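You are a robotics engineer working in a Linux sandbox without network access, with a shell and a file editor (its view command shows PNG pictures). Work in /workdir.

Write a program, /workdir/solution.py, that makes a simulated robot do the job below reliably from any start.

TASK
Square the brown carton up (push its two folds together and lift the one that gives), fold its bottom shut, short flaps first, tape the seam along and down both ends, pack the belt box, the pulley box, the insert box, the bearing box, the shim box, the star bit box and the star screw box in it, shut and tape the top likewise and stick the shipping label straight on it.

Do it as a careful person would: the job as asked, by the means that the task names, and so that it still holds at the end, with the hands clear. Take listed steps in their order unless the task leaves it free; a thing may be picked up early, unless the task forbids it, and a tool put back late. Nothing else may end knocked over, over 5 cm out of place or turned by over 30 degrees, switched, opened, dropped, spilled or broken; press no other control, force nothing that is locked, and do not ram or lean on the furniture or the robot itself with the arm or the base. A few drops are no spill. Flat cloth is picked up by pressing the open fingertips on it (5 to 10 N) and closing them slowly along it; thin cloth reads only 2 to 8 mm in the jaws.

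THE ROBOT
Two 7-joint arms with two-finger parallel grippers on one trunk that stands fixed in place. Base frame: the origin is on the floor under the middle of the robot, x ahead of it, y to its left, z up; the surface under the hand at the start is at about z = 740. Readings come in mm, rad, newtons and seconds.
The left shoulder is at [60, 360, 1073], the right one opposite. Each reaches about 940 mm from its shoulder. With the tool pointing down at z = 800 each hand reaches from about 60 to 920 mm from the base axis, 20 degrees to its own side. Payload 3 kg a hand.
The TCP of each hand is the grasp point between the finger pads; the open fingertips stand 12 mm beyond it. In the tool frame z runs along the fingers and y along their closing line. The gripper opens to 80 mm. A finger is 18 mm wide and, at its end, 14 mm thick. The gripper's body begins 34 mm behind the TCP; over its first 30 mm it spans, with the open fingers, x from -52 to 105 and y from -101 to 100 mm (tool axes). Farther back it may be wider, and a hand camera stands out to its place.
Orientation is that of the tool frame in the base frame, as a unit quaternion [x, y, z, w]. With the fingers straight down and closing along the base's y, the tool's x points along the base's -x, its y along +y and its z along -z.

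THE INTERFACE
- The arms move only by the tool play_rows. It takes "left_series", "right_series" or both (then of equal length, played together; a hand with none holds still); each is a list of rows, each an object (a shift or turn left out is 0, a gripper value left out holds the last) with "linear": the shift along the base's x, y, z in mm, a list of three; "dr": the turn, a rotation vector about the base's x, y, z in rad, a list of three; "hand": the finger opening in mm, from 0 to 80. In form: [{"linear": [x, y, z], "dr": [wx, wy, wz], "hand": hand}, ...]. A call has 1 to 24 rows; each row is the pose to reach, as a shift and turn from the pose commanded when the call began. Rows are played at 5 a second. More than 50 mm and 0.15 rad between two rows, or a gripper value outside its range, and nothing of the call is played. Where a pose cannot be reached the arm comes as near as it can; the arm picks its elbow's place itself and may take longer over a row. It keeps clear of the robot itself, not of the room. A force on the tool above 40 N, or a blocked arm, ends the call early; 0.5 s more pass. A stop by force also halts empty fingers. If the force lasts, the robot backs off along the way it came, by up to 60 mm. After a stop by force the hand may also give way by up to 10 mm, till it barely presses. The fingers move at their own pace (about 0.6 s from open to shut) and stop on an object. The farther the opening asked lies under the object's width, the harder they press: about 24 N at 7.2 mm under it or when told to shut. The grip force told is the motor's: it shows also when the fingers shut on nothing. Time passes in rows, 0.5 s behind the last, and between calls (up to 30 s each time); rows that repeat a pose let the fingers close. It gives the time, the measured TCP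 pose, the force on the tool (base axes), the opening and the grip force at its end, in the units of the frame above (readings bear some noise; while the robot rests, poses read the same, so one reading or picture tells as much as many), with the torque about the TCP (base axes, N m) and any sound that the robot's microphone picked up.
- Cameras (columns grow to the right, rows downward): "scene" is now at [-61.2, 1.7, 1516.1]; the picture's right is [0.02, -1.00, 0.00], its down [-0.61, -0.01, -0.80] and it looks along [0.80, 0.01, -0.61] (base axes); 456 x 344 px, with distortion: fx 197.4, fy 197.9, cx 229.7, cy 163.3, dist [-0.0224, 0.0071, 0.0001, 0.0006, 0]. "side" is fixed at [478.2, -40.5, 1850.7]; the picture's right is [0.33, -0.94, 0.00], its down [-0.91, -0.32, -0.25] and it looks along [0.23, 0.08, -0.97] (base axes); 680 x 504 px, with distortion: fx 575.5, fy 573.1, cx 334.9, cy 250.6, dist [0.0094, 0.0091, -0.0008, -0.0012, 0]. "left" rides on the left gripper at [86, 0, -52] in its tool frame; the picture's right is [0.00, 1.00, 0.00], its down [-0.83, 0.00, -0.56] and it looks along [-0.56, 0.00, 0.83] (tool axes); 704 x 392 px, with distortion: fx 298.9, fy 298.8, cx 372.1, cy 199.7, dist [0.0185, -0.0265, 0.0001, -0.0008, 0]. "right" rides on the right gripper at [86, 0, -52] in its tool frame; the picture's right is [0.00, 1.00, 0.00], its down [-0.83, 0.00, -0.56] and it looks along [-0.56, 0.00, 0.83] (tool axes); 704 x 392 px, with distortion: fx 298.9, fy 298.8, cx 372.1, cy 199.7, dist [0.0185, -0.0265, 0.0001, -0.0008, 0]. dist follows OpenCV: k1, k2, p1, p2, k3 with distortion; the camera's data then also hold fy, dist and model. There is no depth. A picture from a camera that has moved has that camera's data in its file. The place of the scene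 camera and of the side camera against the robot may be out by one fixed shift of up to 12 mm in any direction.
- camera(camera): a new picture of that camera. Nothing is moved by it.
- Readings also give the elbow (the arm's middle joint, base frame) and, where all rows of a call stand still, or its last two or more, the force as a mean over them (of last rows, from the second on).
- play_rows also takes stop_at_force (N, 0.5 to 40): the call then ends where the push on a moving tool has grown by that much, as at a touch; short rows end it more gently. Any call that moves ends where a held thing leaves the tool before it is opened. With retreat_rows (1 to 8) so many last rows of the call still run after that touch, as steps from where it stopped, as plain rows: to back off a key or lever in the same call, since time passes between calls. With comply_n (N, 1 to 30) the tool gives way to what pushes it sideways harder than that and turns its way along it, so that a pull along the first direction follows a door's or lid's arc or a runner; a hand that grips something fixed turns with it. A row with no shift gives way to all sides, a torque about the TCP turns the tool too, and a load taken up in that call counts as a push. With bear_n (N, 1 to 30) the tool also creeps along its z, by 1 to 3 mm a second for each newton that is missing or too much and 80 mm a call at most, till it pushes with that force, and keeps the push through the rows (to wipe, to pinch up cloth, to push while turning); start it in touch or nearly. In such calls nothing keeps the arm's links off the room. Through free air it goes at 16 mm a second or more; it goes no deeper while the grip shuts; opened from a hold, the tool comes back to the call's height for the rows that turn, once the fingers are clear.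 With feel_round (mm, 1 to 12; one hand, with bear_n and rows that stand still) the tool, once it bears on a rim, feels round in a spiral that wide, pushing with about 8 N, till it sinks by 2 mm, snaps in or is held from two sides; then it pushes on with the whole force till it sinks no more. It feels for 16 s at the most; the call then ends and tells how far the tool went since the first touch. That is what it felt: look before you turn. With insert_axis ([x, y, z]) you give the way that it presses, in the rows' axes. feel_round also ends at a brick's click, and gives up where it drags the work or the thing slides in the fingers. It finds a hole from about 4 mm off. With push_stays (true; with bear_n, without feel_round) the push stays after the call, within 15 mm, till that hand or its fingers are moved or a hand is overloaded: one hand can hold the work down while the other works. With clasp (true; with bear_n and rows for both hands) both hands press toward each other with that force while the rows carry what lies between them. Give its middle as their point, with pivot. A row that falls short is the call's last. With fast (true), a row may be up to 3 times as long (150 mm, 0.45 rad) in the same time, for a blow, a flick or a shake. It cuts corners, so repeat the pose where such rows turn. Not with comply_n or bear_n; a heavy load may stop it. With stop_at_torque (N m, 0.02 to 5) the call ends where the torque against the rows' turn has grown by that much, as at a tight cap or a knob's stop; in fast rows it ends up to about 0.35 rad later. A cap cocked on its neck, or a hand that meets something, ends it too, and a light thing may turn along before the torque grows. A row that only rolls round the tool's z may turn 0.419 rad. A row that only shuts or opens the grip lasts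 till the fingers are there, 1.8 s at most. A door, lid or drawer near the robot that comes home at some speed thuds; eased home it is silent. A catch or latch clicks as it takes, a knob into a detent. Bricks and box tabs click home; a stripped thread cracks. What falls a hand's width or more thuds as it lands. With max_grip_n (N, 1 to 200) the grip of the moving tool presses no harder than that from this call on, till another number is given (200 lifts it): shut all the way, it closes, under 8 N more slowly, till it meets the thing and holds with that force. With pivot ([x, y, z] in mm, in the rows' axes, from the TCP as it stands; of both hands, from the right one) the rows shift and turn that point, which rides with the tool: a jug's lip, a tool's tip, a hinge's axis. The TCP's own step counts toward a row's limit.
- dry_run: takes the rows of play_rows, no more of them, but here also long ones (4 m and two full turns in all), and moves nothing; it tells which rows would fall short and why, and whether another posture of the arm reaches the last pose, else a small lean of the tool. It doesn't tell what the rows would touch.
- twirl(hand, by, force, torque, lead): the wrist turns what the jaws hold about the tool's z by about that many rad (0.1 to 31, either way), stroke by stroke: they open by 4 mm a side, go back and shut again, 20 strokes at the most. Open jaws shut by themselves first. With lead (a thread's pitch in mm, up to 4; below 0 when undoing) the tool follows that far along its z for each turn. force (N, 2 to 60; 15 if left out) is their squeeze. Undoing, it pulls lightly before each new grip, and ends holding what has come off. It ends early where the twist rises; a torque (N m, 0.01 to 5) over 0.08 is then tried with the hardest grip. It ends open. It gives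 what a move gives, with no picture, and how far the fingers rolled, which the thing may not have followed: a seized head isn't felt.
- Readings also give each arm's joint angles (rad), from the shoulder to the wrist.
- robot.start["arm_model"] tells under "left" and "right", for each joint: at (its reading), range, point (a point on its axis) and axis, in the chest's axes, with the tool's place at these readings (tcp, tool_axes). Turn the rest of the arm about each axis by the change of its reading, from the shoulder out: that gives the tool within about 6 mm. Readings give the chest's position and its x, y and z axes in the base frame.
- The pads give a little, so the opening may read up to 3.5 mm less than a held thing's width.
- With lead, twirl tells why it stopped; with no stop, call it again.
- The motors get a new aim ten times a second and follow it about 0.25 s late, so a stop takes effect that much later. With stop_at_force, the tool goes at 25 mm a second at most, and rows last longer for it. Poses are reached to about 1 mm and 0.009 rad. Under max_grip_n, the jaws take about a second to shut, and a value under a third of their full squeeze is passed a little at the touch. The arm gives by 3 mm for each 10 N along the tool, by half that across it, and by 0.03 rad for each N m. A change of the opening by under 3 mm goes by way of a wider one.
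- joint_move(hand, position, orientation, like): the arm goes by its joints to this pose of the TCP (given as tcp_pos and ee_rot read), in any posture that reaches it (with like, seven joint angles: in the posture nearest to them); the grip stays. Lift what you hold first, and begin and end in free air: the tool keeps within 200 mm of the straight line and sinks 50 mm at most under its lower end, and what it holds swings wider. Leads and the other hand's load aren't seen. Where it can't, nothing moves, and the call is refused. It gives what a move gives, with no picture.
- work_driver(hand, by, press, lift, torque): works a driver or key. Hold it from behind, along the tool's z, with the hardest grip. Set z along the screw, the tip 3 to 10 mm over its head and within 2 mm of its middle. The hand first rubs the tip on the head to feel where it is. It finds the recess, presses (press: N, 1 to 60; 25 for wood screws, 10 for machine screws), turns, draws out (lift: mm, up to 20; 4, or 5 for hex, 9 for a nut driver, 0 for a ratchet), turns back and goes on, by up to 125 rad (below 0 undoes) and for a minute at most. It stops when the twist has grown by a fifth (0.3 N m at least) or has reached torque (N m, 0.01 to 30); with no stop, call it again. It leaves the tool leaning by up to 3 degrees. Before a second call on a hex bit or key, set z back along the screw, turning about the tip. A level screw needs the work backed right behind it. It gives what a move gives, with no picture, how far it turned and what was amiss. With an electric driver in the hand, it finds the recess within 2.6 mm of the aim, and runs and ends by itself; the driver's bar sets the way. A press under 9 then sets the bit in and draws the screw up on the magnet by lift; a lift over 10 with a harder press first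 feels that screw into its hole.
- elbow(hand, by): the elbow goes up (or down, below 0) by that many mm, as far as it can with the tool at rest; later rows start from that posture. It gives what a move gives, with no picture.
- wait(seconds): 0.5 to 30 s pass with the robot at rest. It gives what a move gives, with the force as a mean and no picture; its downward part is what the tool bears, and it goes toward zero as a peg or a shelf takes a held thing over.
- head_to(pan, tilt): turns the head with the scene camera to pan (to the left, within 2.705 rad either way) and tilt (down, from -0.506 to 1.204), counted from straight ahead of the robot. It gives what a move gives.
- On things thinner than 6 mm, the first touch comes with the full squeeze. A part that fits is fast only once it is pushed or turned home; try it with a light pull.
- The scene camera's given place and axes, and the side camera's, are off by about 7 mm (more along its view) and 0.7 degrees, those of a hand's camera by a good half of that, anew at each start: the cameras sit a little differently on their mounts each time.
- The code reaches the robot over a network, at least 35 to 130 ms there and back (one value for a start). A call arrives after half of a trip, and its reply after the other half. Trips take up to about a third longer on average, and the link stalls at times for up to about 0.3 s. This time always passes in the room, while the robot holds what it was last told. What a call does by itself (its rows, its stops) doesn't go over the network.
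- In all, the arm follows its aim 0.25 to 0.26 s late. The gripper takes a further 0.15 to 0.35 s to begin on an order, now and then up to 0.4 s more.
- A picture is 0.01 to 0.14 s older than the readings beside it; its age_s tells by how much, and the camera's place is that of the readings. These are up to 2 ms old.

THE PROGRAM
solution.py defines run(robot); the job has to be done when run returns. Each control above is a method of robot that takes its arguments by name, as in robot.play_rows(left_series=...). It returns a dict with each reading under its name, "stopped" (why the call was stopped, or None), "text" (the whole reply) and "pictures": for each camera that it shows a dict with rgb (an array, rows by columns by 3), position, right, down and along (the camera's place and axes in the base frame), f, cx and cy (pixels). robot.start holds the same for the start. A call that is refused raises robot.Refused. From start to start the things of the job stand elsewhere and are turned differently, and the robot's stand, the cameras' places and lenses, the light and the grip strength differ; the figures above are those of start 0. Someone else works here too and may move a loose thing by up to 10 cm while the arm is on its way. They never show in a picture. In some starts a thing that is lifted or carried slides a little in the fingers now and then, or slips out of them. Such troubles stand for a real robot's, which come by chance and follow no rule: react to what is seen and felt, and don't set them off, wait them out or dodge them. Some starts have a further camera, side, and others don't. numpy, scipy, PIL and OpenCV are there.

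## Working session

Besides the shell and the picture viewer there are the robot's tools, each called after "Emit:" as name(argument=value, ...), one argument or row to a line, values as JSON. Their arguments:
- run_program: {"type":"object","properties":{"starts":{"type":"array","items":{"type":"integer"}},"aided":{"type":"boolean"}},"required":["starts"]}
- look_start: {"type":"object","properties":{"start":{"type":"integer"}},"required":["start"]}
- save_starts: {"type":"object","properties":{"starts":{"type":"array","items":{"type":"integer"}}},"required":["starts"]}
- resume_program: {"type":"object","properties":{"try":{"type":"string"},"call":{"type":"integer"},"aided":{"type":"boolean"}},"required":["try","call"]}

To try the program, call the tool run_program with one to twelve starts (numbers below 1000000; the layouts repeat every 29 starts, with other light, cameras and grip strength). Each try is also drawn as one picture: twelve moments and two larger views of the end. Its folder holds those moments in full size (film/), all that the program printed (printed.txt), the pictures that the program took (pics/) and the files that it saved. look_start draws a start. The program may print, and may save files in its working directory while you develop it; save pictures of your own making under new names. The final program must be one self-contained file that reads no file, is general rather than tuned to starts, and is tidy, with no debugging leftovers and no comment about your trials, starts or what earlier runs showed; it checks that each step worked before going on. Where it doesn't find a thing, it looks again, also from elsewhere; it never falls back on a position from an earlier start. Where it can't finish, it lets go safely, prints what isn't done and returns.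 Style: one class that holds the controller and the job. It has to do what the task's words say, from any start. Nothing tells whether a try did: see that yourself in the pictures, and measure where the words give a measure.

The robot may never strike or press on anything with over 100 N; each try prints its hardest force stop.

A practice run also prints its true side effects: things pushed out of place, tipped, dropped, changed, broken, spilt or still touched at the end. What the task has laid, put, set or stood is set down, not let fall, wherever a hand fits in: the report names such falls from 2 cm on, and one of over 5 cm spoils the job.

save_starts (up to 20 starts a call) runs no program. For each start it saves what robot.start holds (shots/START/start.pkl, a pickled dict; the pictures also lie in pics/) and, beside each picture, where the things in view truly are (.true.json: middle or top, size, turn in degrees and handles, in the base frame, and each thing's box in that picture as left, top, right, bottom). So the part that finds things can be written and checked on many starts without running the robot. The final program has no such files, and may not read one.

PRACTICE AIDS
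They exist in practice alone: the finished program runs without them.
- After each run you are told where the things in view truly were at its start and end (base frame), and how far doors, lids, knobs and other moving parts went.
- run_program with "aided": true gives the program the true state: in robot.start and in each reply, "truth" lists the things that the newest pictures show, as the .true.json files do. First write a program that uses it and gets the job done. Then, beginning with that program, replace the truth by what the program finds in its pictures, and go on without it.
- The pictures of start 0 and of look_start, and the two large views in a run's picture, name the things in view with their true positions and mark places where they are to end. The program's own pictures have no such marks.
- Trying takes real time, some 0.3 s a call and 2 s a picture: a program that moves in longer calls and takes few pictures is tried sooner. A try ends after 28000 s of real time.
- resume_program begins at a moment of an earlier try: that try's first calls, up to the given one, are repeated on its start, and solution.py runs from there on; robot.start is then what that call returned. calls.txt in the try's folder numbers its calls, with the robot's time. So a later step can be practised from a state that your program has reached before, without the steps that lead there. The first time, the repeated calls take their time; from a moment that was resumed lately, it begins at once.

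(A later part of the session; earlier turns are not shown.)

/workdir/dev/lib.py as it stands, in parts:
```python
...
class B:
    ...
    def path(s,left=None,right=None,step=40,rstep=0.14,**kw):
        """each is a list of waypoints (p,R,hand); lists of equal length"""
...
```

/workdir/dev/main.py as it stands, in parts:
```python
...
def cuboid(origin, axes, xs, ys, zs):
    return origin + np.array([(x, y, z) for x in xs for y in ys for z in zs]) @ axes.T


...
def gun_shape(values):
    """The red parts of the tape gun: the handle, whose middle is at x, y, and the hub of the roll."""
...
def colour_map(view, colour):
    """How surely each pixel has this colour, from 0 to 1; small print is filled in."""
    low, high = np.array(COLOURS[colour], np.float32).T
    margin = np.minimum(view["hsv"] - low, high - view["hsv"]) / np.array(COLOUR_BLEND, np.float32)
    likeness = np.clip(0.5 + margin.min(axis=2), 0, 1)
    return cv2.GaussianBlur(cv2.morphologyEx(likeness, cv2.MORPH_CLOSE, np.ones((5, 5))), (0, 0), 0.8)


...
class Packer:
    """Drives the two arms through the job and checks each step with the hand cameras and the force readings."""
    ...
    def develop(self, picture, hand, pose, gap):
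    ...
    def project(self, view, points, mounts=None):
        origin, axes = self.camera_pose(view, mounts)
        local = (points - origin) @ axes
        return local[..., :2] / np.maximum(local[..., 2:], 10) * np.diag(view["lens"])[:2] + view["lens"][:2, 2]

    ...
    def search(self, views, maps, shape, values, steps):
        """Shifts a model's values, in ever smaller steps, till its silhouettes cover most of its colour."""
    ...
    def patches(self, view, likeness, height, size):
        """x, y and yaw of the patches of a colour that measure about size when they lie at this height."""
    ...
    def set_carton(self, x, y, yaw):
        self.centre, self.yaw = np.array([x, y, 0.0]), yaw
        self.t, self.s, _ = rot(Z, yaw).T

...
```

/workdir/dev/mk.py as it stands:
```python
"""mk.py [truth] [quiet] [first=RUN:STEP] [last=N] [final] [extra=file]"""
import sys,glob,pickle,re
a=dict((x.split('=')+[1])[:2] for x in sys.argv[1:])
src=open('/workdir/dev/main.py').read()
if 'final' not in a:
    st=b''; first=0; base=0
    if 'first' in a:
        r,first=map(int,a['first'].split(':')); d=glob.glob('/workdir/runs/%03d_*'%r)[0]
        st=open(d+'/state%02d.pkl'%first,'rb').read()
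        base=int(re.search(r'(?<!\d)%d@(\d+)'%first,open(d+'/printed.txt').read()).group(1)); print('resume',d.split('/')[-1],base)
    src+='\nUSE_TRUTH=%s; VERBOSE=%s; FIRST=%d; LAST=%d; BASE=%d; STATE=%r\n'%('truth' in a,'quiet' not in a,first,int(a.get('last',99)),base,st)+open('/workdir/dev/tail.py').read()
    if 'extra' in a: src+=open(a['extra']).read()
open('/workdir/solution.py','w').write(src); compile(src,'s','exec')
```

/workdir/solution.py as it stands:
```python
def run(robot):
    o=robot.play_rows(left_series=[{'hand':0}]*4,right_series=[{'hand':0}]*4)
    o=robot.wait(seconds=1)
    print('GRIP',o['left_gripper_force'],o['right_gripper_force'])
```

Emit:
run_program(
  starts=[0,1,2,3,4,5,6,7],
  aided=true,
)

```text
start 0: the program ran to its end; ended at 4 s after 2 calls; force stops 0; side effects: none; picture: runs/059_start0/film.png
truly, at the start (base frame, mm): brown carton middle [679.0, 139.0, 742.0], turned -76.0 degrees; belt box middle [710.0, 320.0, 754.0], turned -92.0 degrees; brown carton inside top [635.0, 128.0, 823.0], turned -76.0 degrees; pulley box middle [809.0, 323.0, 755.0], turned -88.0 degrees; insert box middle [632.0, 320.0, 751.0], turned -75.0 degrees; bearing box middle [608.0, 424.0, 754.0], turned -93.0 degrees; shim box middle [876.0, 266.0, 750.0], turned -94.0 degrees; star bit box middle [792.0, 470.0, 750.0], turned -62.0 degrees; star screw box middle [713.0, 413.0, 751.0], turned -67.0 degrees; shipping label middle [810.0, -419.0, 815.0], turned -85.0 degrees; brown carton back bottom flap middle [629.0, -38.0, 751.0], turned to 0.0 degrees (shut 90.0, open 0.0); brown carton back wall middle [718.0, -16.0, 751.0], turned to 178.0 degrees (shut 90.0, open 0.0); brown carton left bottom flap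 middle [586.0, 147.0, 748.0], turned to 0.0 degrees (shut 90.0, open 0.0); brown carton front bottom flap middle [590.0, 117.0, 742.0], turned to 0.0 degrees (shut 90.0, open 0.0); brown carton left wall middle [671.0, 169.0, 748.0], turned to 2.0 degrees (shut 90.0, open 0.0); red tape gun middle [744.0, -241.0, 769.0], turned 2.0 degrees
truly, at the end (base frame, mm): brown carton middle [679.0, 139.0, 742.0], turned -76.0 degrees; belt box middle [710.0, 320.0, 754.0], turned -92.0 degrees; brown carton inside top [635.0, 128.0, 823.0], turned -76.0 degrees; pulley box middle [809.0, 323.0, 755.0], turned -88.0 degrees; insert box middle [632.0, 320.0, 751.0], turned -75.0 degrees; bearing box middle [608.0, 424.0, 754.0], turned -93.0 degrees; shim box middle [876.0, 266.0, 750.0], turned -94.0 degrees; star bit box middle [792.0, 470.0, 750.0], turned -62.0 degrees; star screw box middle [713.0, 413.0, 751.0], turned -67.0 degrees; shipping label middle [810.0, -419.0, 815.0], turned -85.0 degrees; brown carton back bottom flap middle [629.0, -38.0, 751.0], turned to 0.0 degrees (shut 90.0, open 0.0); brown carton back wall middle [718.0, -16.0, 751.0], turned to 178.0 degrees (shut 90.0, open 0.0); brown carton left bottom flap middle [586.0, 147.0, 748.0], turned to 0.0 degrees (shut 90.0, open 0.0); brown carton front bottom flap middle [590.0, 117.0, 742.0], turned to 0.0 degrees (shut 90.0, open 0.0); red tape gun middle [744.0, -241.0, 769.0], turned 2.0 degrees; brown carton left wall middle [671.0, 169.0, 748.0], turned to 2.0 degrees (shut 90.0, open 0.0)
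truly, parts that move: brown carton back bottom flap turns from 90 (shut) to 0 (open) degrees: 0 at the start, 0 to 0 on the way, 0 at the end; brown carton back wall turns from 90 (shut) to 0 (open) degrees: 178 at the start, 178 to 178 on the way, 178 at the end; brown carton left bottom flap turns from 90 (shut) to 0 (open) degrees: 0 at the start, 0 to 0 on the way, 0 at the end; brown carton front bottom flap turns from 90 (shut) to 0 (open) degrees: 0 at the start, 0 to 0 on the way, 0 at the end; brown carton left wall turns from 90 (shut) to 0 (open) degrees: 2 at the start, 2 to 2 on the way, 2 at the end
GRIP 19.3 17.1

start 1: the program ran to its end; ended at 4 s after 2 calls; force stops 0; side effects: none; picture: runs/059_start1/film.png
truly, at the start (base frame, mm): brown carton middle [668.0, 97.0, 742.0], turned -91.0 degrees; belt box middle [726.0, 313.0, 754.0], turned -77.0 degrees; brown carton inside top [623.0, 98.0, 823.0], turned -91.0 degrees; pulley box middle [816.0, 326.0, 755.0], turned -87.0 degrees; insert box middle [619.0, 280.0, 751.0], turned -105.0 degrees; bearing box middle [601.0, 445.0, 754.0], turned -100.0 degrees; shim box middle [912.0, 330.0, 750.0], turned -75.0 degrees; star bit box middle [831.0, 425.0, 750.0], turned -91.0 degrees; star screw box middle [720.0, 464.0, 751.0], turned -80.0 degrees; shipping label middle [852.0, -417.0, 815.0], turned -106.0 degrees; brown carton back bottom flap middle [575.0, -62.0, 751.0], turned to 0.0 degrees (shut 90.0, open 0.0); brown carton back wall middle [666.0, -63.0, 751.0], turned to 178.0 degrees (shut 90.0, open 0.0); brown carton back top flap middle [758.0, -63.0, 751.0], turned to 0.0 degrees (shut 90.0, open 0.0); red tape gun middle [744.0, -241.0,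 769.0], turned 2.0 degrees; brown carton front bottom flap middle [576.0, 98.0, 742.0], turned to 0.0 degrees (shut 90.0, open 0.0); brown carton left bottom flap middle [581.0, 128.0, 748.0], turned to 0.0 degrees (shut 90.0, open 0.0)
truly, at the end (base frame, mm): brown carton middle [668.0, 97.0, 742.0], turned -91.0 degrees; belt box middle [726.0, 313.0, 754.0], turned -77.0 degrees; brown carton inside top [623.0, 98.0, 823.0], turned -91.0 degrees; pulley box middle [816.0, 326.0, 755.0], turned -87.0 degrees; insert box middle [619.0, 280.0, 751.0], turned -105.0 degrees; bearing box middle [601.0, 445.0, 754.0], turned -100.0 degrees; shim box middle [912.0, 330.0, 750.0], turned -75.0 degrees; star bit box middle [831.0, 425.0, 750.0], turned -91.0 degrees; star screw box middle [720.0, 464.0, 751.0], turned -80.0 degrees; shipping label middle [852.0, -417.0, 815.0], turned -106.0 degrees; brown carton back bottom flap middle [575.0, -62.0, 751.0], turned to 0.0 degrees (shut 90.0, open 0.0); brown carton back wall middle [666.0, -63.0, 751.0], turned to 178.0 degrees (shut 90.0, open 0.0); brown carton back top flap middle [758.0, -63.0, 751.0], turned to 0.0 degrees (shut 90.0, open 0.0); red tape gun middle [744.0, -241.0, 769.0], turned 2.0 degrees; brown carton front bottom flap middle [576.0, 98.0, 742.0], turned to 0.0 degrees (shut 90.0, open 0.0); brown carton left bottom flap middle [581.0, 128.0, 748.0], turned to 0.0 degrees (shut 90.0, open 0.0)
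truly, parts that move: brown carton back bottom flap turns from 90 (shut) to 0 (open) degrees: 0 at the start, 0 to 0 on the way, 0 at the end; brown carton back wall turns from 90 (shut) to 0 (open) degrees: 178 at the start, 178 to 178 on the way, 178 at the end; brown carton back top flap turns from 90 (shut) to 0 (open) degrees: 0 at the start, 0 to 0 on the way, 0 at the end; brown carton front bottom flap turns from 90 (shut) to 0 (open) degrees: 0 at the start, 0 to 0 on the way, 0 at the end; brown carton left bottom flap turns from 90 (shut) to 0 (open) degrees: 0 at the start, 0 to 0 on the way, 0 at the end
GRIP 32.3 32.6

start 2: the program ran to its end; ended at 4 s after 2 calls; force stops 0; side effects: none; picture: runs/059_start2/film.png
truly, at the start (base frame, mm): brown carton middle [670.0, 127.0, 742.0], turned -70.0 degrees; belt box middle [698.0, 315.0, 754.0], turned -72.0 degrees; brown carton inside top [628.0, 112.0, 823.0], turned -70.0 degrees; pulley box middle [810.0, 304.0, 755.0], turned -91.0 degrees; insert box middle [621.0, 295.0, 751.0], turned -93.0 degrees; bearing box middle [638.0, 415.0, 754.0], turned -118.0 degrees; shim box middle [900.0, 284.0, 750.0], turned -105.0 degrees; star bit box middle [835.0, 425.0, 750.0], turned -76.0 degrees; star screw box middle [724.0, 465.0, 751.0], turned -68.0 degrees; shipping label middle [885.0, -400.0, 815.0], turned -92.0 degrees; brown carton back bottom flap middle [639.0, -55.0, 751.0], turned to 0.0 degrees (shut 90.0, open 0.0); brown carton front bottom flap middle [584.0, 96.0, 742.0], turned to 0.0 degrees (shut 90.0, open 0.0); brown carton left bottom flap middle [577.0, 125.0, 748.0], turned to 0.0 degrees (shut 90.0, open 0.0); brown carton back wall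 middle [725.0, -23.0, 751.0], turned to 178.0 degrees (shut 90.0, open 0.0); brown carton left wall middle [660.0, 155.0, 748.0], turned to 2.0 degrees (shut 90.0, open 0.0); brown carton left top flap middle [742.0, 185.0, 748.0], turned to 0.0 degrees (shut 90.0, open 0.0)
truly, at the end (base frame, mm): brown carton middle [670.0, 127.0, 742.0], turned -70.0 degrees; belt box middle [698.0, 315.0, 754.0], turned -72.0 degrees; brown carton inside top [628.0, 112.0, 823.0], turned -70.0 degrees; pulley box middle [810.0, 304.0, 755.0], turned -91.0 degrees; insert box middle [621.0, 295.0, 751.0], turned -93.0 degrees; bearing box middle [638.0, 415.0, 754.0], turned -118.0 degrees; shim box middle [900.0, 284.0, 750.0], turned -105.0 degrees; star bit box middle [835.0, 425.0, 750.0], turned -76.0 degrees; star screw box middle [724.0, 465.0, 751.0], turned -68.0 degrees; shipping label middle [885.0, -400.0, 815.0], turned -92.0 degrees; brown carton back bottom flap middle [639.0, -55.0, 751.0], turned to 0.0 degrees (shut 90.0, open 0.0); brown carton front bottom flap middle [584.0, 96.0, 742.0], turned to 0.0 degrees (shut 90.0, open 0.0); brown carton left bottom flap middle [577.0, 125.0, 748.0], turned to 0.0 degrees (shut 90.0, open 0.0); brown carton back wall middle [725.0, -23.0, 751.0], turned to 178.0 degrees (shut 90.0, open 0.0); brown carton left wall middle [660.0, 155.0, 748.0], turned to 2.0 degrees (shut 90.0, open 0.0); brown carton left top flap middle [742.0, 185.0, 748.0], turned to 0.0 degrees (shut 90.0, open 0.0)
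truly, parts that move: brown carton back bottom flap turns from 90 (shut) to 0 (open) degrees: 0 at the start, 0 to 0 on the way, 0 at the end; brown carton front bottom flap turns from 90 (shut) to 0 (open) degrees: 0 at the start, 0 to 0 on the way, 0 at the end; brown carton left bottom flap turns from 90 (shut) to 0 (open) degrees: 0 at the start, 0 to 0 on the way, 0 at the end; brown carton back wall turns from 90 (shut) to 0 (open) degrees: 178 at the start, 178 to 178 on the way, 178 at the end; brown carton left wall turns from 90 (shut) to 0 (open) degrees: 2 at the start, 2 to 2 on the way, 2 at the end; brown carton left top flap turns from 90 (shut) to 0 (open) degrees: 0 at the start, 0 to 0 on the way, 0 at the end
GRIP 26.5 23.5

start 3: the program ran to its end; ended at 4 s after 2 calls; force stops 0; side effects: none; picture: runs/059_start3/film.png
truly, at the start (base frame, mm): brown carton middle [653.0, 141.0, 742.0], turned -78.0 degrees; belt box middle [735.0, 332.0, 754.0], turned -92.0 degrees; brown carton inside top [610.0, 132.0, 823.0], turned -78.0 degrees; pulley box middle [810.0, 327.0, 755.0], turned -100.0 degrees; insert box middle [637.0, 314.0, 751.0], turned -99.0 degrees; bearing box middle [648.0, 459.0, 754.0], turned -97.0 degrees; shim box middle [885.0, 427.0, 750.0], turned -105.0 degrees; star bit box middle [804.0, 414.0, 750.0], turned -122.0 degrees; star screw box middle [737.0, 419.0, 751.0], turned -96.0 degrees; shipping label middle [757.0, -399.0, 815.0], turned -118.0 degrees; brown carton back bottom flap middle [596.0, -34.0, 751.0], turned to 0.0 degrees (shut 90.0, open 0.0); brown carton back wall middle [686.0, -15.0, 751.0], turned to 178.0 degrees (shut 90.0, open 0.0); brown carton front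 bottom flap middle [564.0, 123.0, 742.0], turned to 0.0 degrees (shut 90.0, open 0.0); brown carton back top flap middle [775.0, 3.0, 751.0], turned to 0.0 degrees (shut 90.0, open 0.0); brown carton left bottom flap middle [561.0, 153.0, 748.0], turned to 0.0 degrees (shut 90.0, open 0.0); brown carton left wall middle [647.0, 171.0, 748.0], turned to 2.0 degrees (shut 90.0, open 0.0)
truly, at the end (base frame, mm): brown carton middle [653.0, 141.0, 742.0], turned -78.0 degrees; belt box middle [735.0, 332.0, 754.0], turned -92.0 degrees; brown carton inside top [610.0, 132.0, 823.0], turned -78.0 degrees; pulley box middle [810.0, 327.0, 755.0], turned -100.0 degrees; insert box middle [637.0, 314.0, 751.0], turned -99.0 degrees; bearing box middle [648.0, 459.0, 754.0], turned -97.0 degrees; shim box middle [885.0, 427.0, 750.0], turned -105.0 degrees; star bit box middle [804.0, 414.0, 750.0], turned -122.0 degrees; star screw box middle [737.0, 419.0, 751.0], turned -96.0 degrees; shipping label middle [757.0, -399.0, 815.0], turned -118.0 degrees; brown carton back bottom flap middle [596.0, -34.0, 751.0], turned to 0.0 degrees (shut 90.0, open 0.0); brown carton back wall middle [686.0, -15.0, 751.0], turned to 178.0 degrees (shut 90.0, open 0.0); brown carton front bottom flap middle [564.0, 123.0, 742.0], turned to 0.0 degrees (shut 90.0, open 0.0); brown carton back top flap middle [775.0, 3.0, 751.0], turned to 0.0 degrees (shut 90.0, open 0.0); brown carton left bottom flap middle [561.0, 153.0, 748.0], turned to 0.0 degrees (shut 90.0, open 0.0); brown carton left wall middle [647.0, 171.0, 748.0], turned to 2.0 degrees (shut 90.0, open 0.0)
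truly, parts that move: brown carton back bottom flap turns from 90 (shut) to 0 (open) degrees: 0 at the start, 0 to 0 on the way, 0 at the end; brown carton back wall turns from 90 (shut) to 0 (open) degrees: 178 at the start, 178 to 178 on the way, 178 at the end; brown carton front bottom flap turns from 90 (shut) to 0 (open) degrees: 0 at the start, 0 to 0 on the way, 0 at the end; brown carton back top flap turns from 90 (shut) to 0 (open) degrees: 0 at the start, 0 to 0 on the way, 0 at the end; brown carton left bottom flap turns from 90 (shut) to 0 (open) degrees: 0 at the start, 0 to 0 on the way, 0 at the end; brown carton left wall turns from 90 (shut) to 0 (open) degrees: 2 at the start, 2 to 2 on the way, 2 at the end
GRIP 30.3 33.2

start 4: the program ran to its end; ended at 4 s after 2 calls; force stops 0; side effects: none; picture: runs/059_start4/film.png
truly, at the start (base frame, mm): brown carton middle [711.0, 90.0, 742.0], turned -84.0 degrees; belt box middle [681.0, 300.0, 754.0], turned -77.0 degrees; brown carton inside top [667.0, 86.0, 823.0], turned -84.0 degrees; pulley box middle [803.0, 265.0, 755.0], turned -97.0 degrees; insert box middle [587.0, 284.0, 751.0], turned -77.0 degrees; bearing box middle [647.0, 447.0, 754.0], turned -102.0 degrees; shim box middle [878.0, 337.0, 750.0], turned -116.0 degrees; star bit box middle [851.0, 443.0, 750.0], turned -126.0 degrees; star screw box middle [714.0, 464.0, 751.0], turned -103.0 degrees; shipping label middle [724.0, -432.0, 815.0], turned -100.0 degrees; brown carton back bottom flap middle [636.0, -78.0, 751.0], turned to 0.0 degrees (shut 90.0, open 0.0); brown carton back wall middle [727.0, -69.0, 751.0], turned to 178.0 degrees (shut 90.0, open 0.0); red tape gun middle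 [744.0, -241.0, 769.0], turned 2.0 degrees; brown carton front bottom flap middle [620.0, 81.0, 742.0], turned to 0.0 degrees (shut 90.0, open 0.0); brown carton back top flap middle [818.0, -60.0, 751.0], turned to 0.0 degrees (shut 90.0, open 0.0); brown carton left bottom flap middle [621.0, 111.0, 748.0], turned to 0.0 degrees (shut 90.0, open 0.0)
truly, at the end (base frame, mm): brown carton middle [711.0, 90.0, 742.0], turned -84.0 degrees; belt box middle [681.0, 300.0, 754.0], turned -77.0 degrees; brown carton inside top [667.0, 86.0, 823.0], turned -84.0 degrees; pulley box middle [803.0, 265.0, 755.0], turned -97.0 degrees; insert box middle [587.0, 284.0, 751.0], turned -77.0 degrees; bearing box middle [647.0, 447.0, 754.0], turned -102.0 degrees; shim box middle [878.0, 337.0, 750.0], turned -116.0 degrees; star bit box middle [851.0, 443.0, 750.0], turned -126.0 degrees; star screw box middle [714.0, 464.0, 751.0], turned -103.0 degrees; shipping label middle [724.0, -432.0, 815.0], turned -100.0 degrees; brown carton back bottom flap middle [636.0, -78.0, 751.0], turned to 0.0 degrees (shut 90.0, open 0.0); brown carton back wall middle [727.0, -69.0, 751.0], turned to 178.0 degrees (shut 90.0, open 0.0); red tape gun middle [744.0, -241.0, 769.0], turned 2.0 degrees; brown carton front bottom flap middle [620.0, 81.0, 742.0], turned to 0.0 degrees (shut 90.0, open 0.0); brown carton back top flap middle [818.0, -60.0, 751.0], turned to 0.0 degrees (shut 90.0, open 0.0); brown carton left bottom flap middle [621.0, 111.0, 748.0], turned to 0.0 degrees (shut 90.0, open 0.0)
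truly, parts that move: brown carton back bottom flap turns from 90 (shut) to 0 (open) degrees: 0 at the start, 0 to 0 on the way, 0 at the end; brown carton back wall turns from 90 (shut) to 0 (open) degrees: 178 at the start, 178 to 178 on the way, 178 at the end; brown carton front bottom flap turns from 90 (shut) to 0 (open) degrees: 0 at the start, 0 to 0 on the way, 0 at the end; brown carton back top flap turns from 90 (shut) to 0 (open) degrees: 0 at the start, 0 to 0 on the way, 0 at the end; brown carton left bottom flap turns from 90 (shut) to 0 (open) degrees: 0 at the start, 0 to 0 on the way, 0 at the end
GRIP 25.9 23.5

start 5: the program ran to its end; ended at 4 s after 2 calls; force stops 0; side effects: none; picture: runs/059_start5/film.png
truly, at the start (base frame, mm): brown carton middle [725.0, 130.0, 742.0], turned -90.0 degrees; belt box middle [710.0, 320.0, 754.0], turned -92.0 degrees; brown carton inside top [680.0, 130.0, 823.0], turned -90.0 degrees; pulley box middle [800.0, 310.0, 755.0], turned -86.0 degrees; insert box middle [625.0, 315.0, 751.0], turned -87.0 degrees; bearing box middle [640.0, 415.0, 754.0], turned -95.0 degrees; shim box middle [885.0, 340.0, 750.0], turned -88.0 degrees; star bit box middle [805.0, 415.0, 750.0], turned -94.0 degrees; star screw box middle [725.0, 420.0, 751.0], turned -84.0 degrees; shipping label middle [845.0, -380.0, 815.0], turned -90.0 degrees; brown carton back bottom flap middle [634.0, -30.0, 751.0], turned to 0.0 degrees (shut 90.0, open 0.0); brown carton back wall middle [725.0, -30.0, 751.0], turned to 178.0 degrees (shut 90.0, open 0.0); brown carton front bottom flap middle [634.0, 130.0, 742.0], turned to 0.0 degrees (shut 90.0, open 0.0); brown carton left bottom flap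 middle [638.0, 160.0, 748.0], turned to 0.0 degrees (shut 90.0, open 0.0); brown carton left wall middle [725.0, 160.0, 748.0], turned to 2.0 degrees (shut 90.0, open 0.0); red tape gun middle [744.0, -241.0, 769.0], turned 2.0 degrees
truly, at the end (base frame, mm): brown carton middle [725.0, 130.0, 742.0], turned -90.0 degrees; belt box middle [710.0, 320.0, 754.0], turned -92.0 degrees; brown carton inside top [680.0, 130.0, 823.0], turned -90.0 degrees; pulley box middle [800.0, 310.0, 755.0], turned -86.0 degrees; insert box middle [625.0, 315.0, 751.0], turned -87.0 degrees; bearing box middle [640.0, 415.0, 754.0], turned -95.0 degrees; shim box middle [885.0, 340.0, 750.0], turned -88.0 degrees; star bit box middle [805.0, 415.0, 750.0], turned -94.0 degrees; star screw box middle [725.0, 420.0, 751.0], turned -84.0 degrees; shipping label middle [845.0, -380.0, 815.0], turned -90.0 degrees; brown carton back bottom flap middle [634.0, -30.0, 751.0], turned to 0.0 degrees (shut 90.0, open 0.0); brown carton back wall middle [725.0, -30.0, 751.0], turned to 178.0 degrees (shut 90.0, open 0.0); brown carton front bottom flap middle [634.0, 130.0, 742.0], turned to 0.0 degrees (shut 90.0, open 0.0); brown carton left bottom flap middle [638.0, 160.0, 748.0], turned to 0.0 degrees (shut 90.0, open 0.0); brown carton left wall middle [725.0, 160.0, 748.0], turned to 2.0 degrees (shut 90.0, open 0.0); red tape gun middle [744.0, -241.0, 769.0], turned 2.0 degrees
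truly, parts that move: brown carton back bottom flap turns from 90 (shut) to 0 (open) degrees: 0 at the start, 0 to 0 on the way, 0 at the end; brown carton back wall turns from 90 (shut) to 0 (open) degrees: 178 at the start, 178 to 178 on the way, 178 at the end; brown carton front bottom flap turns from 90 (shut) to 0 (open) degrees: 0 at the start, 0 to 0 on the way, 0 at the end; brown carton left bottom flap turns from 90 (shut) to 0 (open) degrees: 0 at the start, 0 to 0 on the way, 0 at the end; brown carton left wall turns from 90 (shut) to 0 (open) degrees: 2 at the start, 2 to 2 on the way, 2 at the end
GRIP 32.5 32.8

start 6: the program ran to its end; ended at 4 s after 2 calls; force stops 0; side effects: none; picture: runs/059_start6/film.png
truly, at the start (base frame, mm): brown carton middle [725.0, 130.0, 742.0], turned -90.0 degrees; belt box middle [710.0, 320.0, 754.0], turned -92.0 degrees; brown carton inside top [680.0, 130.0, 823.0], turned -90.0 degrees; pulley box middle [800.0, 310.0, 755.0], turned -86.0 degrees; insert box middle [625.0, 315.0, 751.0], turned -87.0 degrees; bearing box middle [640.0, 415.0, 754.0], turned -95.0 degrees; shim box middle [885.0, 340.0, 750.0], turned -88.0 degrees; star bit box middle [805.0, 415.0, 750.0], turned -94.0 degrees; star screw box middle [725.0, 420.0, 751.0], turned -84.0 degrees; shipping label middle [845.0, -380.0, 815.0], turned -90.0 degrees; brown carton back bottom flap middle [634.0, -30.0, 751.0], turned to 0.0 degrees (shut 90.0, open 0.0); brown carton back wall middle [725.0, -30.0, 751.0], turned to 178.0 degrees (shut 90.0, open 0.0); brown carton front bottom flap middle [634.0, 130.0, 742.0], turned to 0.0 degrees (shut 90.0, open 0.0); brown carton left bottom flap middle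 [638.0, 160.0, 748.0], turned to 0.0 degrees (shut 90.0, open 0.0); brown carton left wall middle [725.0, 160.0, 748.0], turned to 2.0 degrees (shut 90.0, open 0.0); brown carton back top flap middle [816.0, -30.0, 751.0], turned to 0.0 degrees (shut 90.0, open 0.0)
truly, at the end (base frame, mm): brown carton middle [725.0, 130.0, 742.0], turned -90.0 degrees; belt box middle [710.0, 320.0, 754.0], turned -92.0 degrees; brown carton inside top [680.0, 130.0, 823.0], turned -90.0 degrees; pulley box middle [800.0, 310.0, 755.0], turned -86.0 degrees; insert box middle [625.0, 315.0, 751.0], turned -87.0 degrees; bearing box middle [640.0, 415.0, 754.0], turned -95.0 degrees; shim box middle [885.0, 340.0, 750.0], turned -88.0 degrees; star bit box middle [805.0, 415.0, 750.0], turned -94.0 degrees; star screw box middle [725.0, 420.0, 751.0], turned -84.0 degrees; shipping label middle [845.0, -380.0, 815.0], turned -90.0 degrees; brown carton back bottom flap middle [634.0, -30.0, 751.0], turned to 0.0 degrees (shut 90.0, open 0.0); brown carton back wall middle [725.0, -30.0, 751.0], turned to 178.0 degrees (shut 90.0, open 0.0); brown carton front bottom flap middle [634.0, 130.0, 742.0], turned to 0.0 degrees (shut 90.0, open 0.0); brown carton left bottom flap middle [638.0, 160.0, 748.0], turned to 0.0 degrees (shut 90.0, open 0.0); brown carton left wall middle [725.0, 160.0, 748.0], turned to 2.0 degrees (shut 90.0, open 0.0); brown carton back top flap middle [816.0, -30.0, 751.0], turned to 0.0 degrees (shut 90.0, open 0.0)
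truly, parts that move: brown carton back bottom flap turns from 90 (shut) to 0 (open) degrees: 0 at the start, 0 to 0 on the way, 0 at the end; brown carton back wall turns from 90 (shut) to 0 (open) degrees: 178 at the start, 178 to 178 on the way, 178 at the end; brown carton front bottom flap turns from 90 (shut) to 0 (open) degrees: 0 at the start, 0 to 0 on the way, 0 at the end; brown carton left bottom flap turns from 90 (shut) to 0 (open) degrees: 0 at the start, 0 to 0 on the way, 0 at the end; brown carton left wall turns from 90 (shut) to 0 (open) degrees: 2 at the start, 2 to 2 on the way, 2 at the end; brown carton back top flap turns from 90 (shut) to 0 (open) degrees: 0 at the start, 0 to 0 on the way, 0 at the end
GRIP 29.3 31.1

start 7: the program ran to its end; ended at 4 s after 2 calls; force stops 0; side effects: none; picture: runs/059_start7/film.png
truly, at the start (base frame, mm): brown carton middle [725.0, 130.0, 742.0], turned -90.0 degrees; belt box middle [710.0, 320.0, 754.0], turned -92.0 degrees; brown carton inside top [680.0, 130.0, 823.0], turned -90.0 degrees; pulley box middle [800.0, 310.0, 755.0], turned -86.0 degrees; insert box middle [625.0, 315.0, 751.0], turned -87.0 degrees; bearing box middle [640.0, 415.0, 754.0], turned -95.0 degrees; shim box middle [885.0, 340.0, 750.0], turned -88.0 degrees; star bit box middle [805.0, 415.0, 750.0], turned -94.0 degrees; star screw box middle [725.0, 420.0, 751.0], turned -84.0 degrees; shipping label middle [845.0, -380.0, 815.0], turned -90.0 degrees; brown carton back bottom flap middle [634.0, -30.0, 751.0], turned to 0.0 degrees (shut 90.0, open 0.0); brown carton back wall middle [725.0, -30.0, 751.0], turned to 178.0 degrees (shut 90.0, open 0.0); red tape gun middle [744.0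, -241.0, 769.0], turned 2.0 degrees; brown carton back top flap middle [816.0, -30.0, 751.0], turned to 0.0 degrees (shut 90.0, open 0.0); brown carton front bottom flap middle [634.0, 130.0, 742.0], turned to 0.0 degrees (shut 90.0, open 0.0); brown carton left bottom flap middle [638.0, 160.0, 748.0], turned to 0.0 degrees (shut 90.0, open 0.0)
truly, at the end (base frame, mm): brown carton middle [725.0, 130.0, 742.0], turned -90.0 degrees; belt box middle [710.0, 320.0, 754.0], turned -92.0 degrees; brown carton inside top [680.0, 130.0, 823.0], turned -90.0 degrees; pulley box middle [800.0, 310.0, 755.0], turned -86.0 degrees; insert box middle [625.0, 315.0, 751.0], turned -87.0 degrees; bearing box middle [640.0, 415.0, 754.0], turned -95.0 degrees; shim box middle [885.0, 340.0, 750.0], turned -88.0 degrees; star bit box middle [805.0, 415.0, 750.0], turned -94.0 degrees; star screw box middle [725.0, 420.0, 751.0], turned -84.0 degrees; shipping label middle [845.0, -380.0, 815.0], turned -90.0 degrees; brown carton back bottom flap middle [634.0, -30.0, 751.0], turned to 0.0 degrees (shut 90.0, open 0.0); brown carton back wall middle [725.0, -30.0, 751.0], turned to 178.0 degrees (shut 90.0, open 0.0); red tape gun middle [744.0, -241.0, 769.0], turned 2.0 degrees; brown carton back top flap middle [816.0, -30.0, 751.0], turned to 0.0 degrees (shut 90.0, open 0.0); brown carton front bottom flap middle [634.0, 130.0, 742.0], turned to 0.0 degrees (shut 90.0, open 0.0); brown carton left bottom flap middle [638.0, 160.0, 748.0], turned to 0.0 degrees (shut 90.0, open 0.0)
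truly, parts that move: brown carton back bottom flap turns from 90 (shut) to 0 (open) degrees: 0 at the start, 0 to 0 on the way, 0 at the end; brown carton back wall turns from 90 (shut) to 0 (open) degrees: 178 at the start, 178 to 178 on the way, 178 at the end; brown carton back top flap turns from 90 (shut) to 0 (open) degrees: 0 at the start, 0 to 0 on the way, 0 at the end; brown carton front bottom flap turns from 90 (shut) to 0 (open) degrees: 0 at the start, 0 to 0 on the way, 0 at the end; brown carton left bottom flap turns from 90 (shut) to 0 (open) degrees: 0 at the start, 0 to 0 on the way, 0 at the end
GRIP 13.0 15.4
```

```bash
cd /workdir; python3 dev/mk.py last=3; cat > dev/off.py <<'E'
import sys,pickle,glob,types
sys.path.insert(0,'/workdir/dev')
from main import *
import main
np.set_printoptions(precision=1,suppress=True,linewidth=200)
def load(run,*ks,p=None):
    d=glob.glob('/workdir/runs/%03d_*'%run)[0] if isinstance(run,int) else run; vs=[]
    for k in ks:
        D=pickle.load(open(d+'/v%03d.pkl'%k,'rb'))
        if p is None:
            p=Packer.__new__(Packer); p.mounts=D['mounts']; p.tint=dict(D['tint']); vars(p).update(D['state']); p.set_carton(*p.centre[:2],p.yaw)
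        v=p.develop(D['picture'],D['hand'],D['pose'],D['gap']); v['D']=D; vs.append(v)
    return p,vs
def draw(p,v,bodies,colour=None,scale=2,crop=True,pad=40):
    P=v['D']['picture']; im=cv2.undistort(P['rgb'],v['lens'],np.array(P['dist']))[:,:,::-1].copy()
    if colour: im=np.hstack([im,np.repeat((colour_map(v,colour)*200*(0.4+0.6*v['free']))[...,None],3,2).astype(np.uint8)])
    im=cv2.resize(im,None,fx=scale,fy=scale,interpolation=cv2.INTER_CUBIC); W=704*scale; parts=[im[:,:W].copy()]+([im[:,W:].copy()] if colour else [])
    if bodies is not None:
        o=(p.project(v,bodies)+0.5)*scale-0.5
        for q in parts:
            for c in o: cv2.polylines(q,[cv2.convexHull(np.round(np.clip(c,-5000,5000)*16).astype(np.int32))],True,(255,255,0),1,cv2.LINE_AA,shift=4)
        if crop:
            a=np.maximum(o.reshape(-1,2).min(0)-pad*scale,0).astype(int); b=(o.reshape(-1,2).max(0)+pad*scale).astype(int); parts=[q[a[1]:b[1],a[0]:b[0]] for q in parts]
    return np.hstack(parts)
def show(ims,cols=1,f='/workdir/tmp/m.png'):
    w=max(i.shape[1] for i in ims); rows=[]
    for r in range(0,len(ims),cols):
        h=max(i.shape[0] for i in ims[r:r+cols]); R=np.zeros((h,w*cols,3),np.uint8)
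        for j,i in enumerate(ims[r:r+cols]): R[:i.shape[0],j*w:j*w+i.shape[1]]=i
        rows.append(R)
    cv2.imwrite(f,np.vstack(rows))
E
python3 - <<'E'
import sys; sys.path.insert(0,'/workdir/dev')
from off import *
p,vs=load(58,23)
show([draw(p,vs[0],gun_shape((651,-262,2)),'red',3)])
print(list(p.patches(vs[0],colour_map(vs[0],'red'),780,(130,24))))
E
```

```text
[(657.464111328125, -261.7186584472656, 2.268387794494629)]
```

View /workdir/tmp/m.png

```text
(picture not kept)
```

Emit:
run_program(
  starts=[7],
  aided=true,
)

```text
start 7: the program ran to its end; ended at 256 s after 126 calls; force stops 0; side effects: none; picture: runs/060_start7/film.png
truly, at the start (base frame, mm): brown carton middle [725.0, 130.0, 742.0], turned -90.0 degrees; belt box middle [710.0, 320.0, 754.0], turned -92.0 degrees; brown carton inside top [680.0, 130.0, 823.0], turned -90.0 degrees; pulley box middle [800.0, 310.0, 755.0], turned -86.0 degrees; insert box middle [625.0, 315.0, 751.0], turned -87.0 degrees; bearing box middle [640.0, 415.0, 754.0], turned -95.0 degrees; shim box middle [885.0, 340.0, 750.0], turned -88.0 degrees; star bit box middle [805.0, 415.0, 750.0], turned -94.0 degrees; star screw box middle [725.0, 420.0, 751.0], turned -84.0 degrees; shipping label middle [845.0, -380.0, 815.0], turned -90.0 degrees; brown carton back bottom flap middle [634.0, -30.0, 751.0], turned to 0.0 degrees (shut 90.0, open 0.0); brown carton back wall middle [725.0, -30.0, 751.0], turned to 178.0 degrees (shut 90.0, open 0.0); red tape gun middle [744.0, -241.0, 769.0], turned 2.0 degrees; brown carton back top flap middle [816.0, -30.0, 751.0], turned to 0.0 degrees (shut 90.0, open 0.0); brown carton front bottom flap middle [634.0, 130.0, 742.0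], turned to 0.0 degrees (shut 90.0, open 0.0); brown carton left bottom flap middle [638.0, 160.0, 748.0], turned to 0.0 degrees (shut 90.0, open 0.0)
truly, at the end (base frame, mm): brown carton middle [613.0, -83.0, 871.0], turned -24.0 degrees; belt box middle [710.0, 320.0, 754.0], turned -92.0 degrees; brown carton inside top [646.0, -8.0, 916.0], turned -24.0 degrees; pulley box middle [800.0, 310.0, 755.0], turned -86.0 degrees; insert box middle [625.0, 315.0, 751.0], turned -87.0 degrees; bearing box middle [640.0, 415.0, 754.0], turned -95.0 degrees; shim box middle [885.0, 340.0, 750.0], turned -88.0 degrees; star bit box middle [805.0, 415.0, 750.0], turned -94.0 degrees; star screw box middle [725.0, 420.0, 751.0], turned -84.0 degrees; shipping label middle [845.0, -380.0, 815.0], turned -90.0 degrees; brown carton back bottom flap middle [672.0, 35.0, 947.0], turned to 52.3 degrees (shut 90.0, open 0.0); brown carton front bottom flap middle [626.0, -54.0, 947.0], turned to 52.3 degrees (shut 90.0, open 0.0); brown carton right bottom flap middle [715.0, -37.0, 919.0], turned to 88.8 degrees (shut 90.0, open 0.0); brown carton back wall middle [685.0, 64.0, 871.0], turned to 92.3 degrees (shut 90.0, open 0.0); brown carton left bottom flap middle [583.0, 18.0, 919.0], turned to 88.8 degrees (shut 90.0, open 0.0); brown carton right wall middle [751.0, -55.0, 871.0], turned to 87.7 degrees (shut 90.0, open 0.0)
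truly, parts that move: brown carton back bottom flap turns from 90 (shut) to 0 (open) degrees: 0 at the start, -42.3 to 89.9 on the way, 52.3 at the end; brown carton back wall turns from 90 (shut) to 0 (open) degrees: 178 at the start, 90.2 to 178 on the way, 92.3 at the end; brown carton back top flap turns from 90 (shut) to 0 (open) degrees: 0 at the start, 0 to 0 on the way, 0 at the end; brown carton front bottom flap turns from 90 (shut) to 0 (open) degrees: 0 at the start, -42.7 to 90 on the way, 52.3 at the end; brown carton left bottom flap turns from 90 (shut) to 0 (open) degrees: 0 at the start, -5.9 to 95.1 on the way, 88.8 at the end; brown carton left wall turns from 90 (shut) to 0 (open) degrees: 2 at the start, 2 to 135 on the way, 87.7 at the end; brown carton left top flap turns from 90 (shut) to 0 (open) degrees: 0 at the start, 0 to 0 on the way, 0 at the end; brown carton right wall turns from 90 (shut) to 0 (open) degrees: 2 at the start, 2 to 135 on the way, 87.7 at the end
0@0
  lying v6 [725.3 130.1 -90.2   2. ] err [ 0.3  0.1 -0.2  0. ] m0.77 [ 1.2  0.4 -3.6 -0.1 -0.  -0.1 -2.2 -1.1 -7.3  0.3  0.2  0.2]
  lying v8 [725.5 129.6 -90.1   2.6] err [ 0.5 -0.4 -0.1  0.6] m0.74 
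  lying v10 [606.5  86.3 -90.4   3.2] err [ 0.5  0.3 -0.4  1.2] m0.72 
  lying v12 [606.9  86.8 -90.7  19.7] err [-0.1  0.8  0.3  1. ] m0.72 
1@56
  stand v14 [655.5 -16.4 -23.5] [1.  0.5 3.4 4.1] err [0.5 0.6 0.5] true [-1.3 -1.3  0.   0.1] m0.87
2@78
  stand v16 [655.4 -16.3 -23.6] [0.9 0.4 3.3 3.5] err [0.4 0.7 0.4] true [-1.3 -1.3  0.   0.1] m0.86
  stand v18 [656.1 -17.2 -23.4] [ -0.5  -0.9 -20.3 -19.7] err [ 0.1 -0.2 -0.4] true [ -1.3  -1.3 -19.5 -19.8] m0.73
  stand v20 [656.3 -15.6 -22.6] [ 82.   70.1 -19.8 -20.1] err [ 1.3 -0.6  0.4] true [ 56.1  56.3 -19.6 -19.9] m0.76
3@107
  stand v22 [648.3 -10.1 -23.5] [112.  112.   60.7  60.1] err [ 2.3 -2.1  0.5] true [88.8 88.8 52.3 52.3] m0.86
The carton is packed, taped and labelled.
```

```bash
cd /workdir; cat > tmp/gunfit.py <<'E'
import sys; sys.path.insert(0,'/workdir/dev')
from off import *
def shape(v):
    o,A=np.array([v[0],v[1],0.]),rot(Z,v[2]); h=cuboid(o,A,(-v[3],v[3]),(-v[4],v[4]),(v[5],v[6])); t=np.arange(0,360,15)
    hub=np.c_[v[7]+v[9]*cos(t),v[8]+v[9]*sin(t),np.full(24,v[10])]
    return np.array([np.tile(h,(3,1)),o+hub@A.T])
for run,ks in ((57,range(1,13)),(60,range(1,23))):
    p,_=load(run,ks[-1]); _,vs=load(run,*ks,p=p)
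    if run==57: vs+=load(58,*range(13,24),p=p)[1]
    vs=[v for v in vs if v['hand']==1 or v['D']['stage']==0]
    ms=[colour_map(v,'red') for v in vs]
    g=np.array([657,-262,2,65,11,755,783,125,28,36,794.])
    g=p.search(vs,ms,shape,g,(4,4,2,2,0,0,0,4,4,2,0))
    for i in range(2): g,m=p.fit(vs,ms,shape,g,(5,5,3,5,2,5,5,10,10,3,5))
    print(g,m)
E
python3 tmp/gunfit.py; grep -n "torque" runs/05[0-5]*/printed.txt | head -3; grep -h "Ts" runs/04*/printed.txt runs/05*/printed.txt | head -8
```

```text
[ 656.9 -261.5    2.4   64.6   10.7  753.   781.4  125.5   27.2   36.8  794. ] 0.9332953249714937
[ 656.6 -260.6    2.    64.    10.9  754.8  782.6  124.1   26.7   36.8  793.3] 0.9796703296703296
pre dp [-0.6 -0.9  0.1] F [-0.1  0.  -0. ] Ts -0.00 FL [-1.7 -0.3  9.9] [1.01, 0.68, 0.74, 1.29]
wall dp [ 1.6 -1.   0.8] F [5.1 0.2 0.6] Ts -0.94 FL [-1.9  0.1 10.4] [1.14, 0.74, 0.7, 1.2]
top dp [ 2.9 -1.2  3.9] F [ 8.5 -0.5  7.4] Ts -1.76 FL [-1.9 -0.3  9.1] [1.7, 0.82, 0.42, 0.81]
L dp [0.4 0.3 3.5] F [ 5.1 -0.2  6.8] Ts -0.94 FL [-1.3 -1.1  5. ] [1.71, 0.83, 0.42, 0.82]
end dp [-0.6  1.4  2.9] F [0.4 0.3 7.6] Ts -0.34 FL [-2.7  1.3  4.4] [2.23, 1.65, 0.26, -0.3]
(-112, 12, 55) dp [-0.9  0.   1.9] F [ 0.4 -0.1  4.1] Ts -0.21 FL [-2.5  1.5  4.7] [2.33, 1.84, 0.31, -0.74]
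(-120, 8, 42) dp [-0.5  0.9  1.1] F [0.8 0.2 8.1] Ts -0.82 FL [-2.4  1.2  4.9] [2.39, 1.93, 0.39, -1.08]
(-124, 0, 32) dp [-0.4  0.9  2.8] F [ 0.2  0.  10.1] Ts -1.25 FL [-2.   1.   4.5] [2.43, 1.97, 0.45, -1.32]
```

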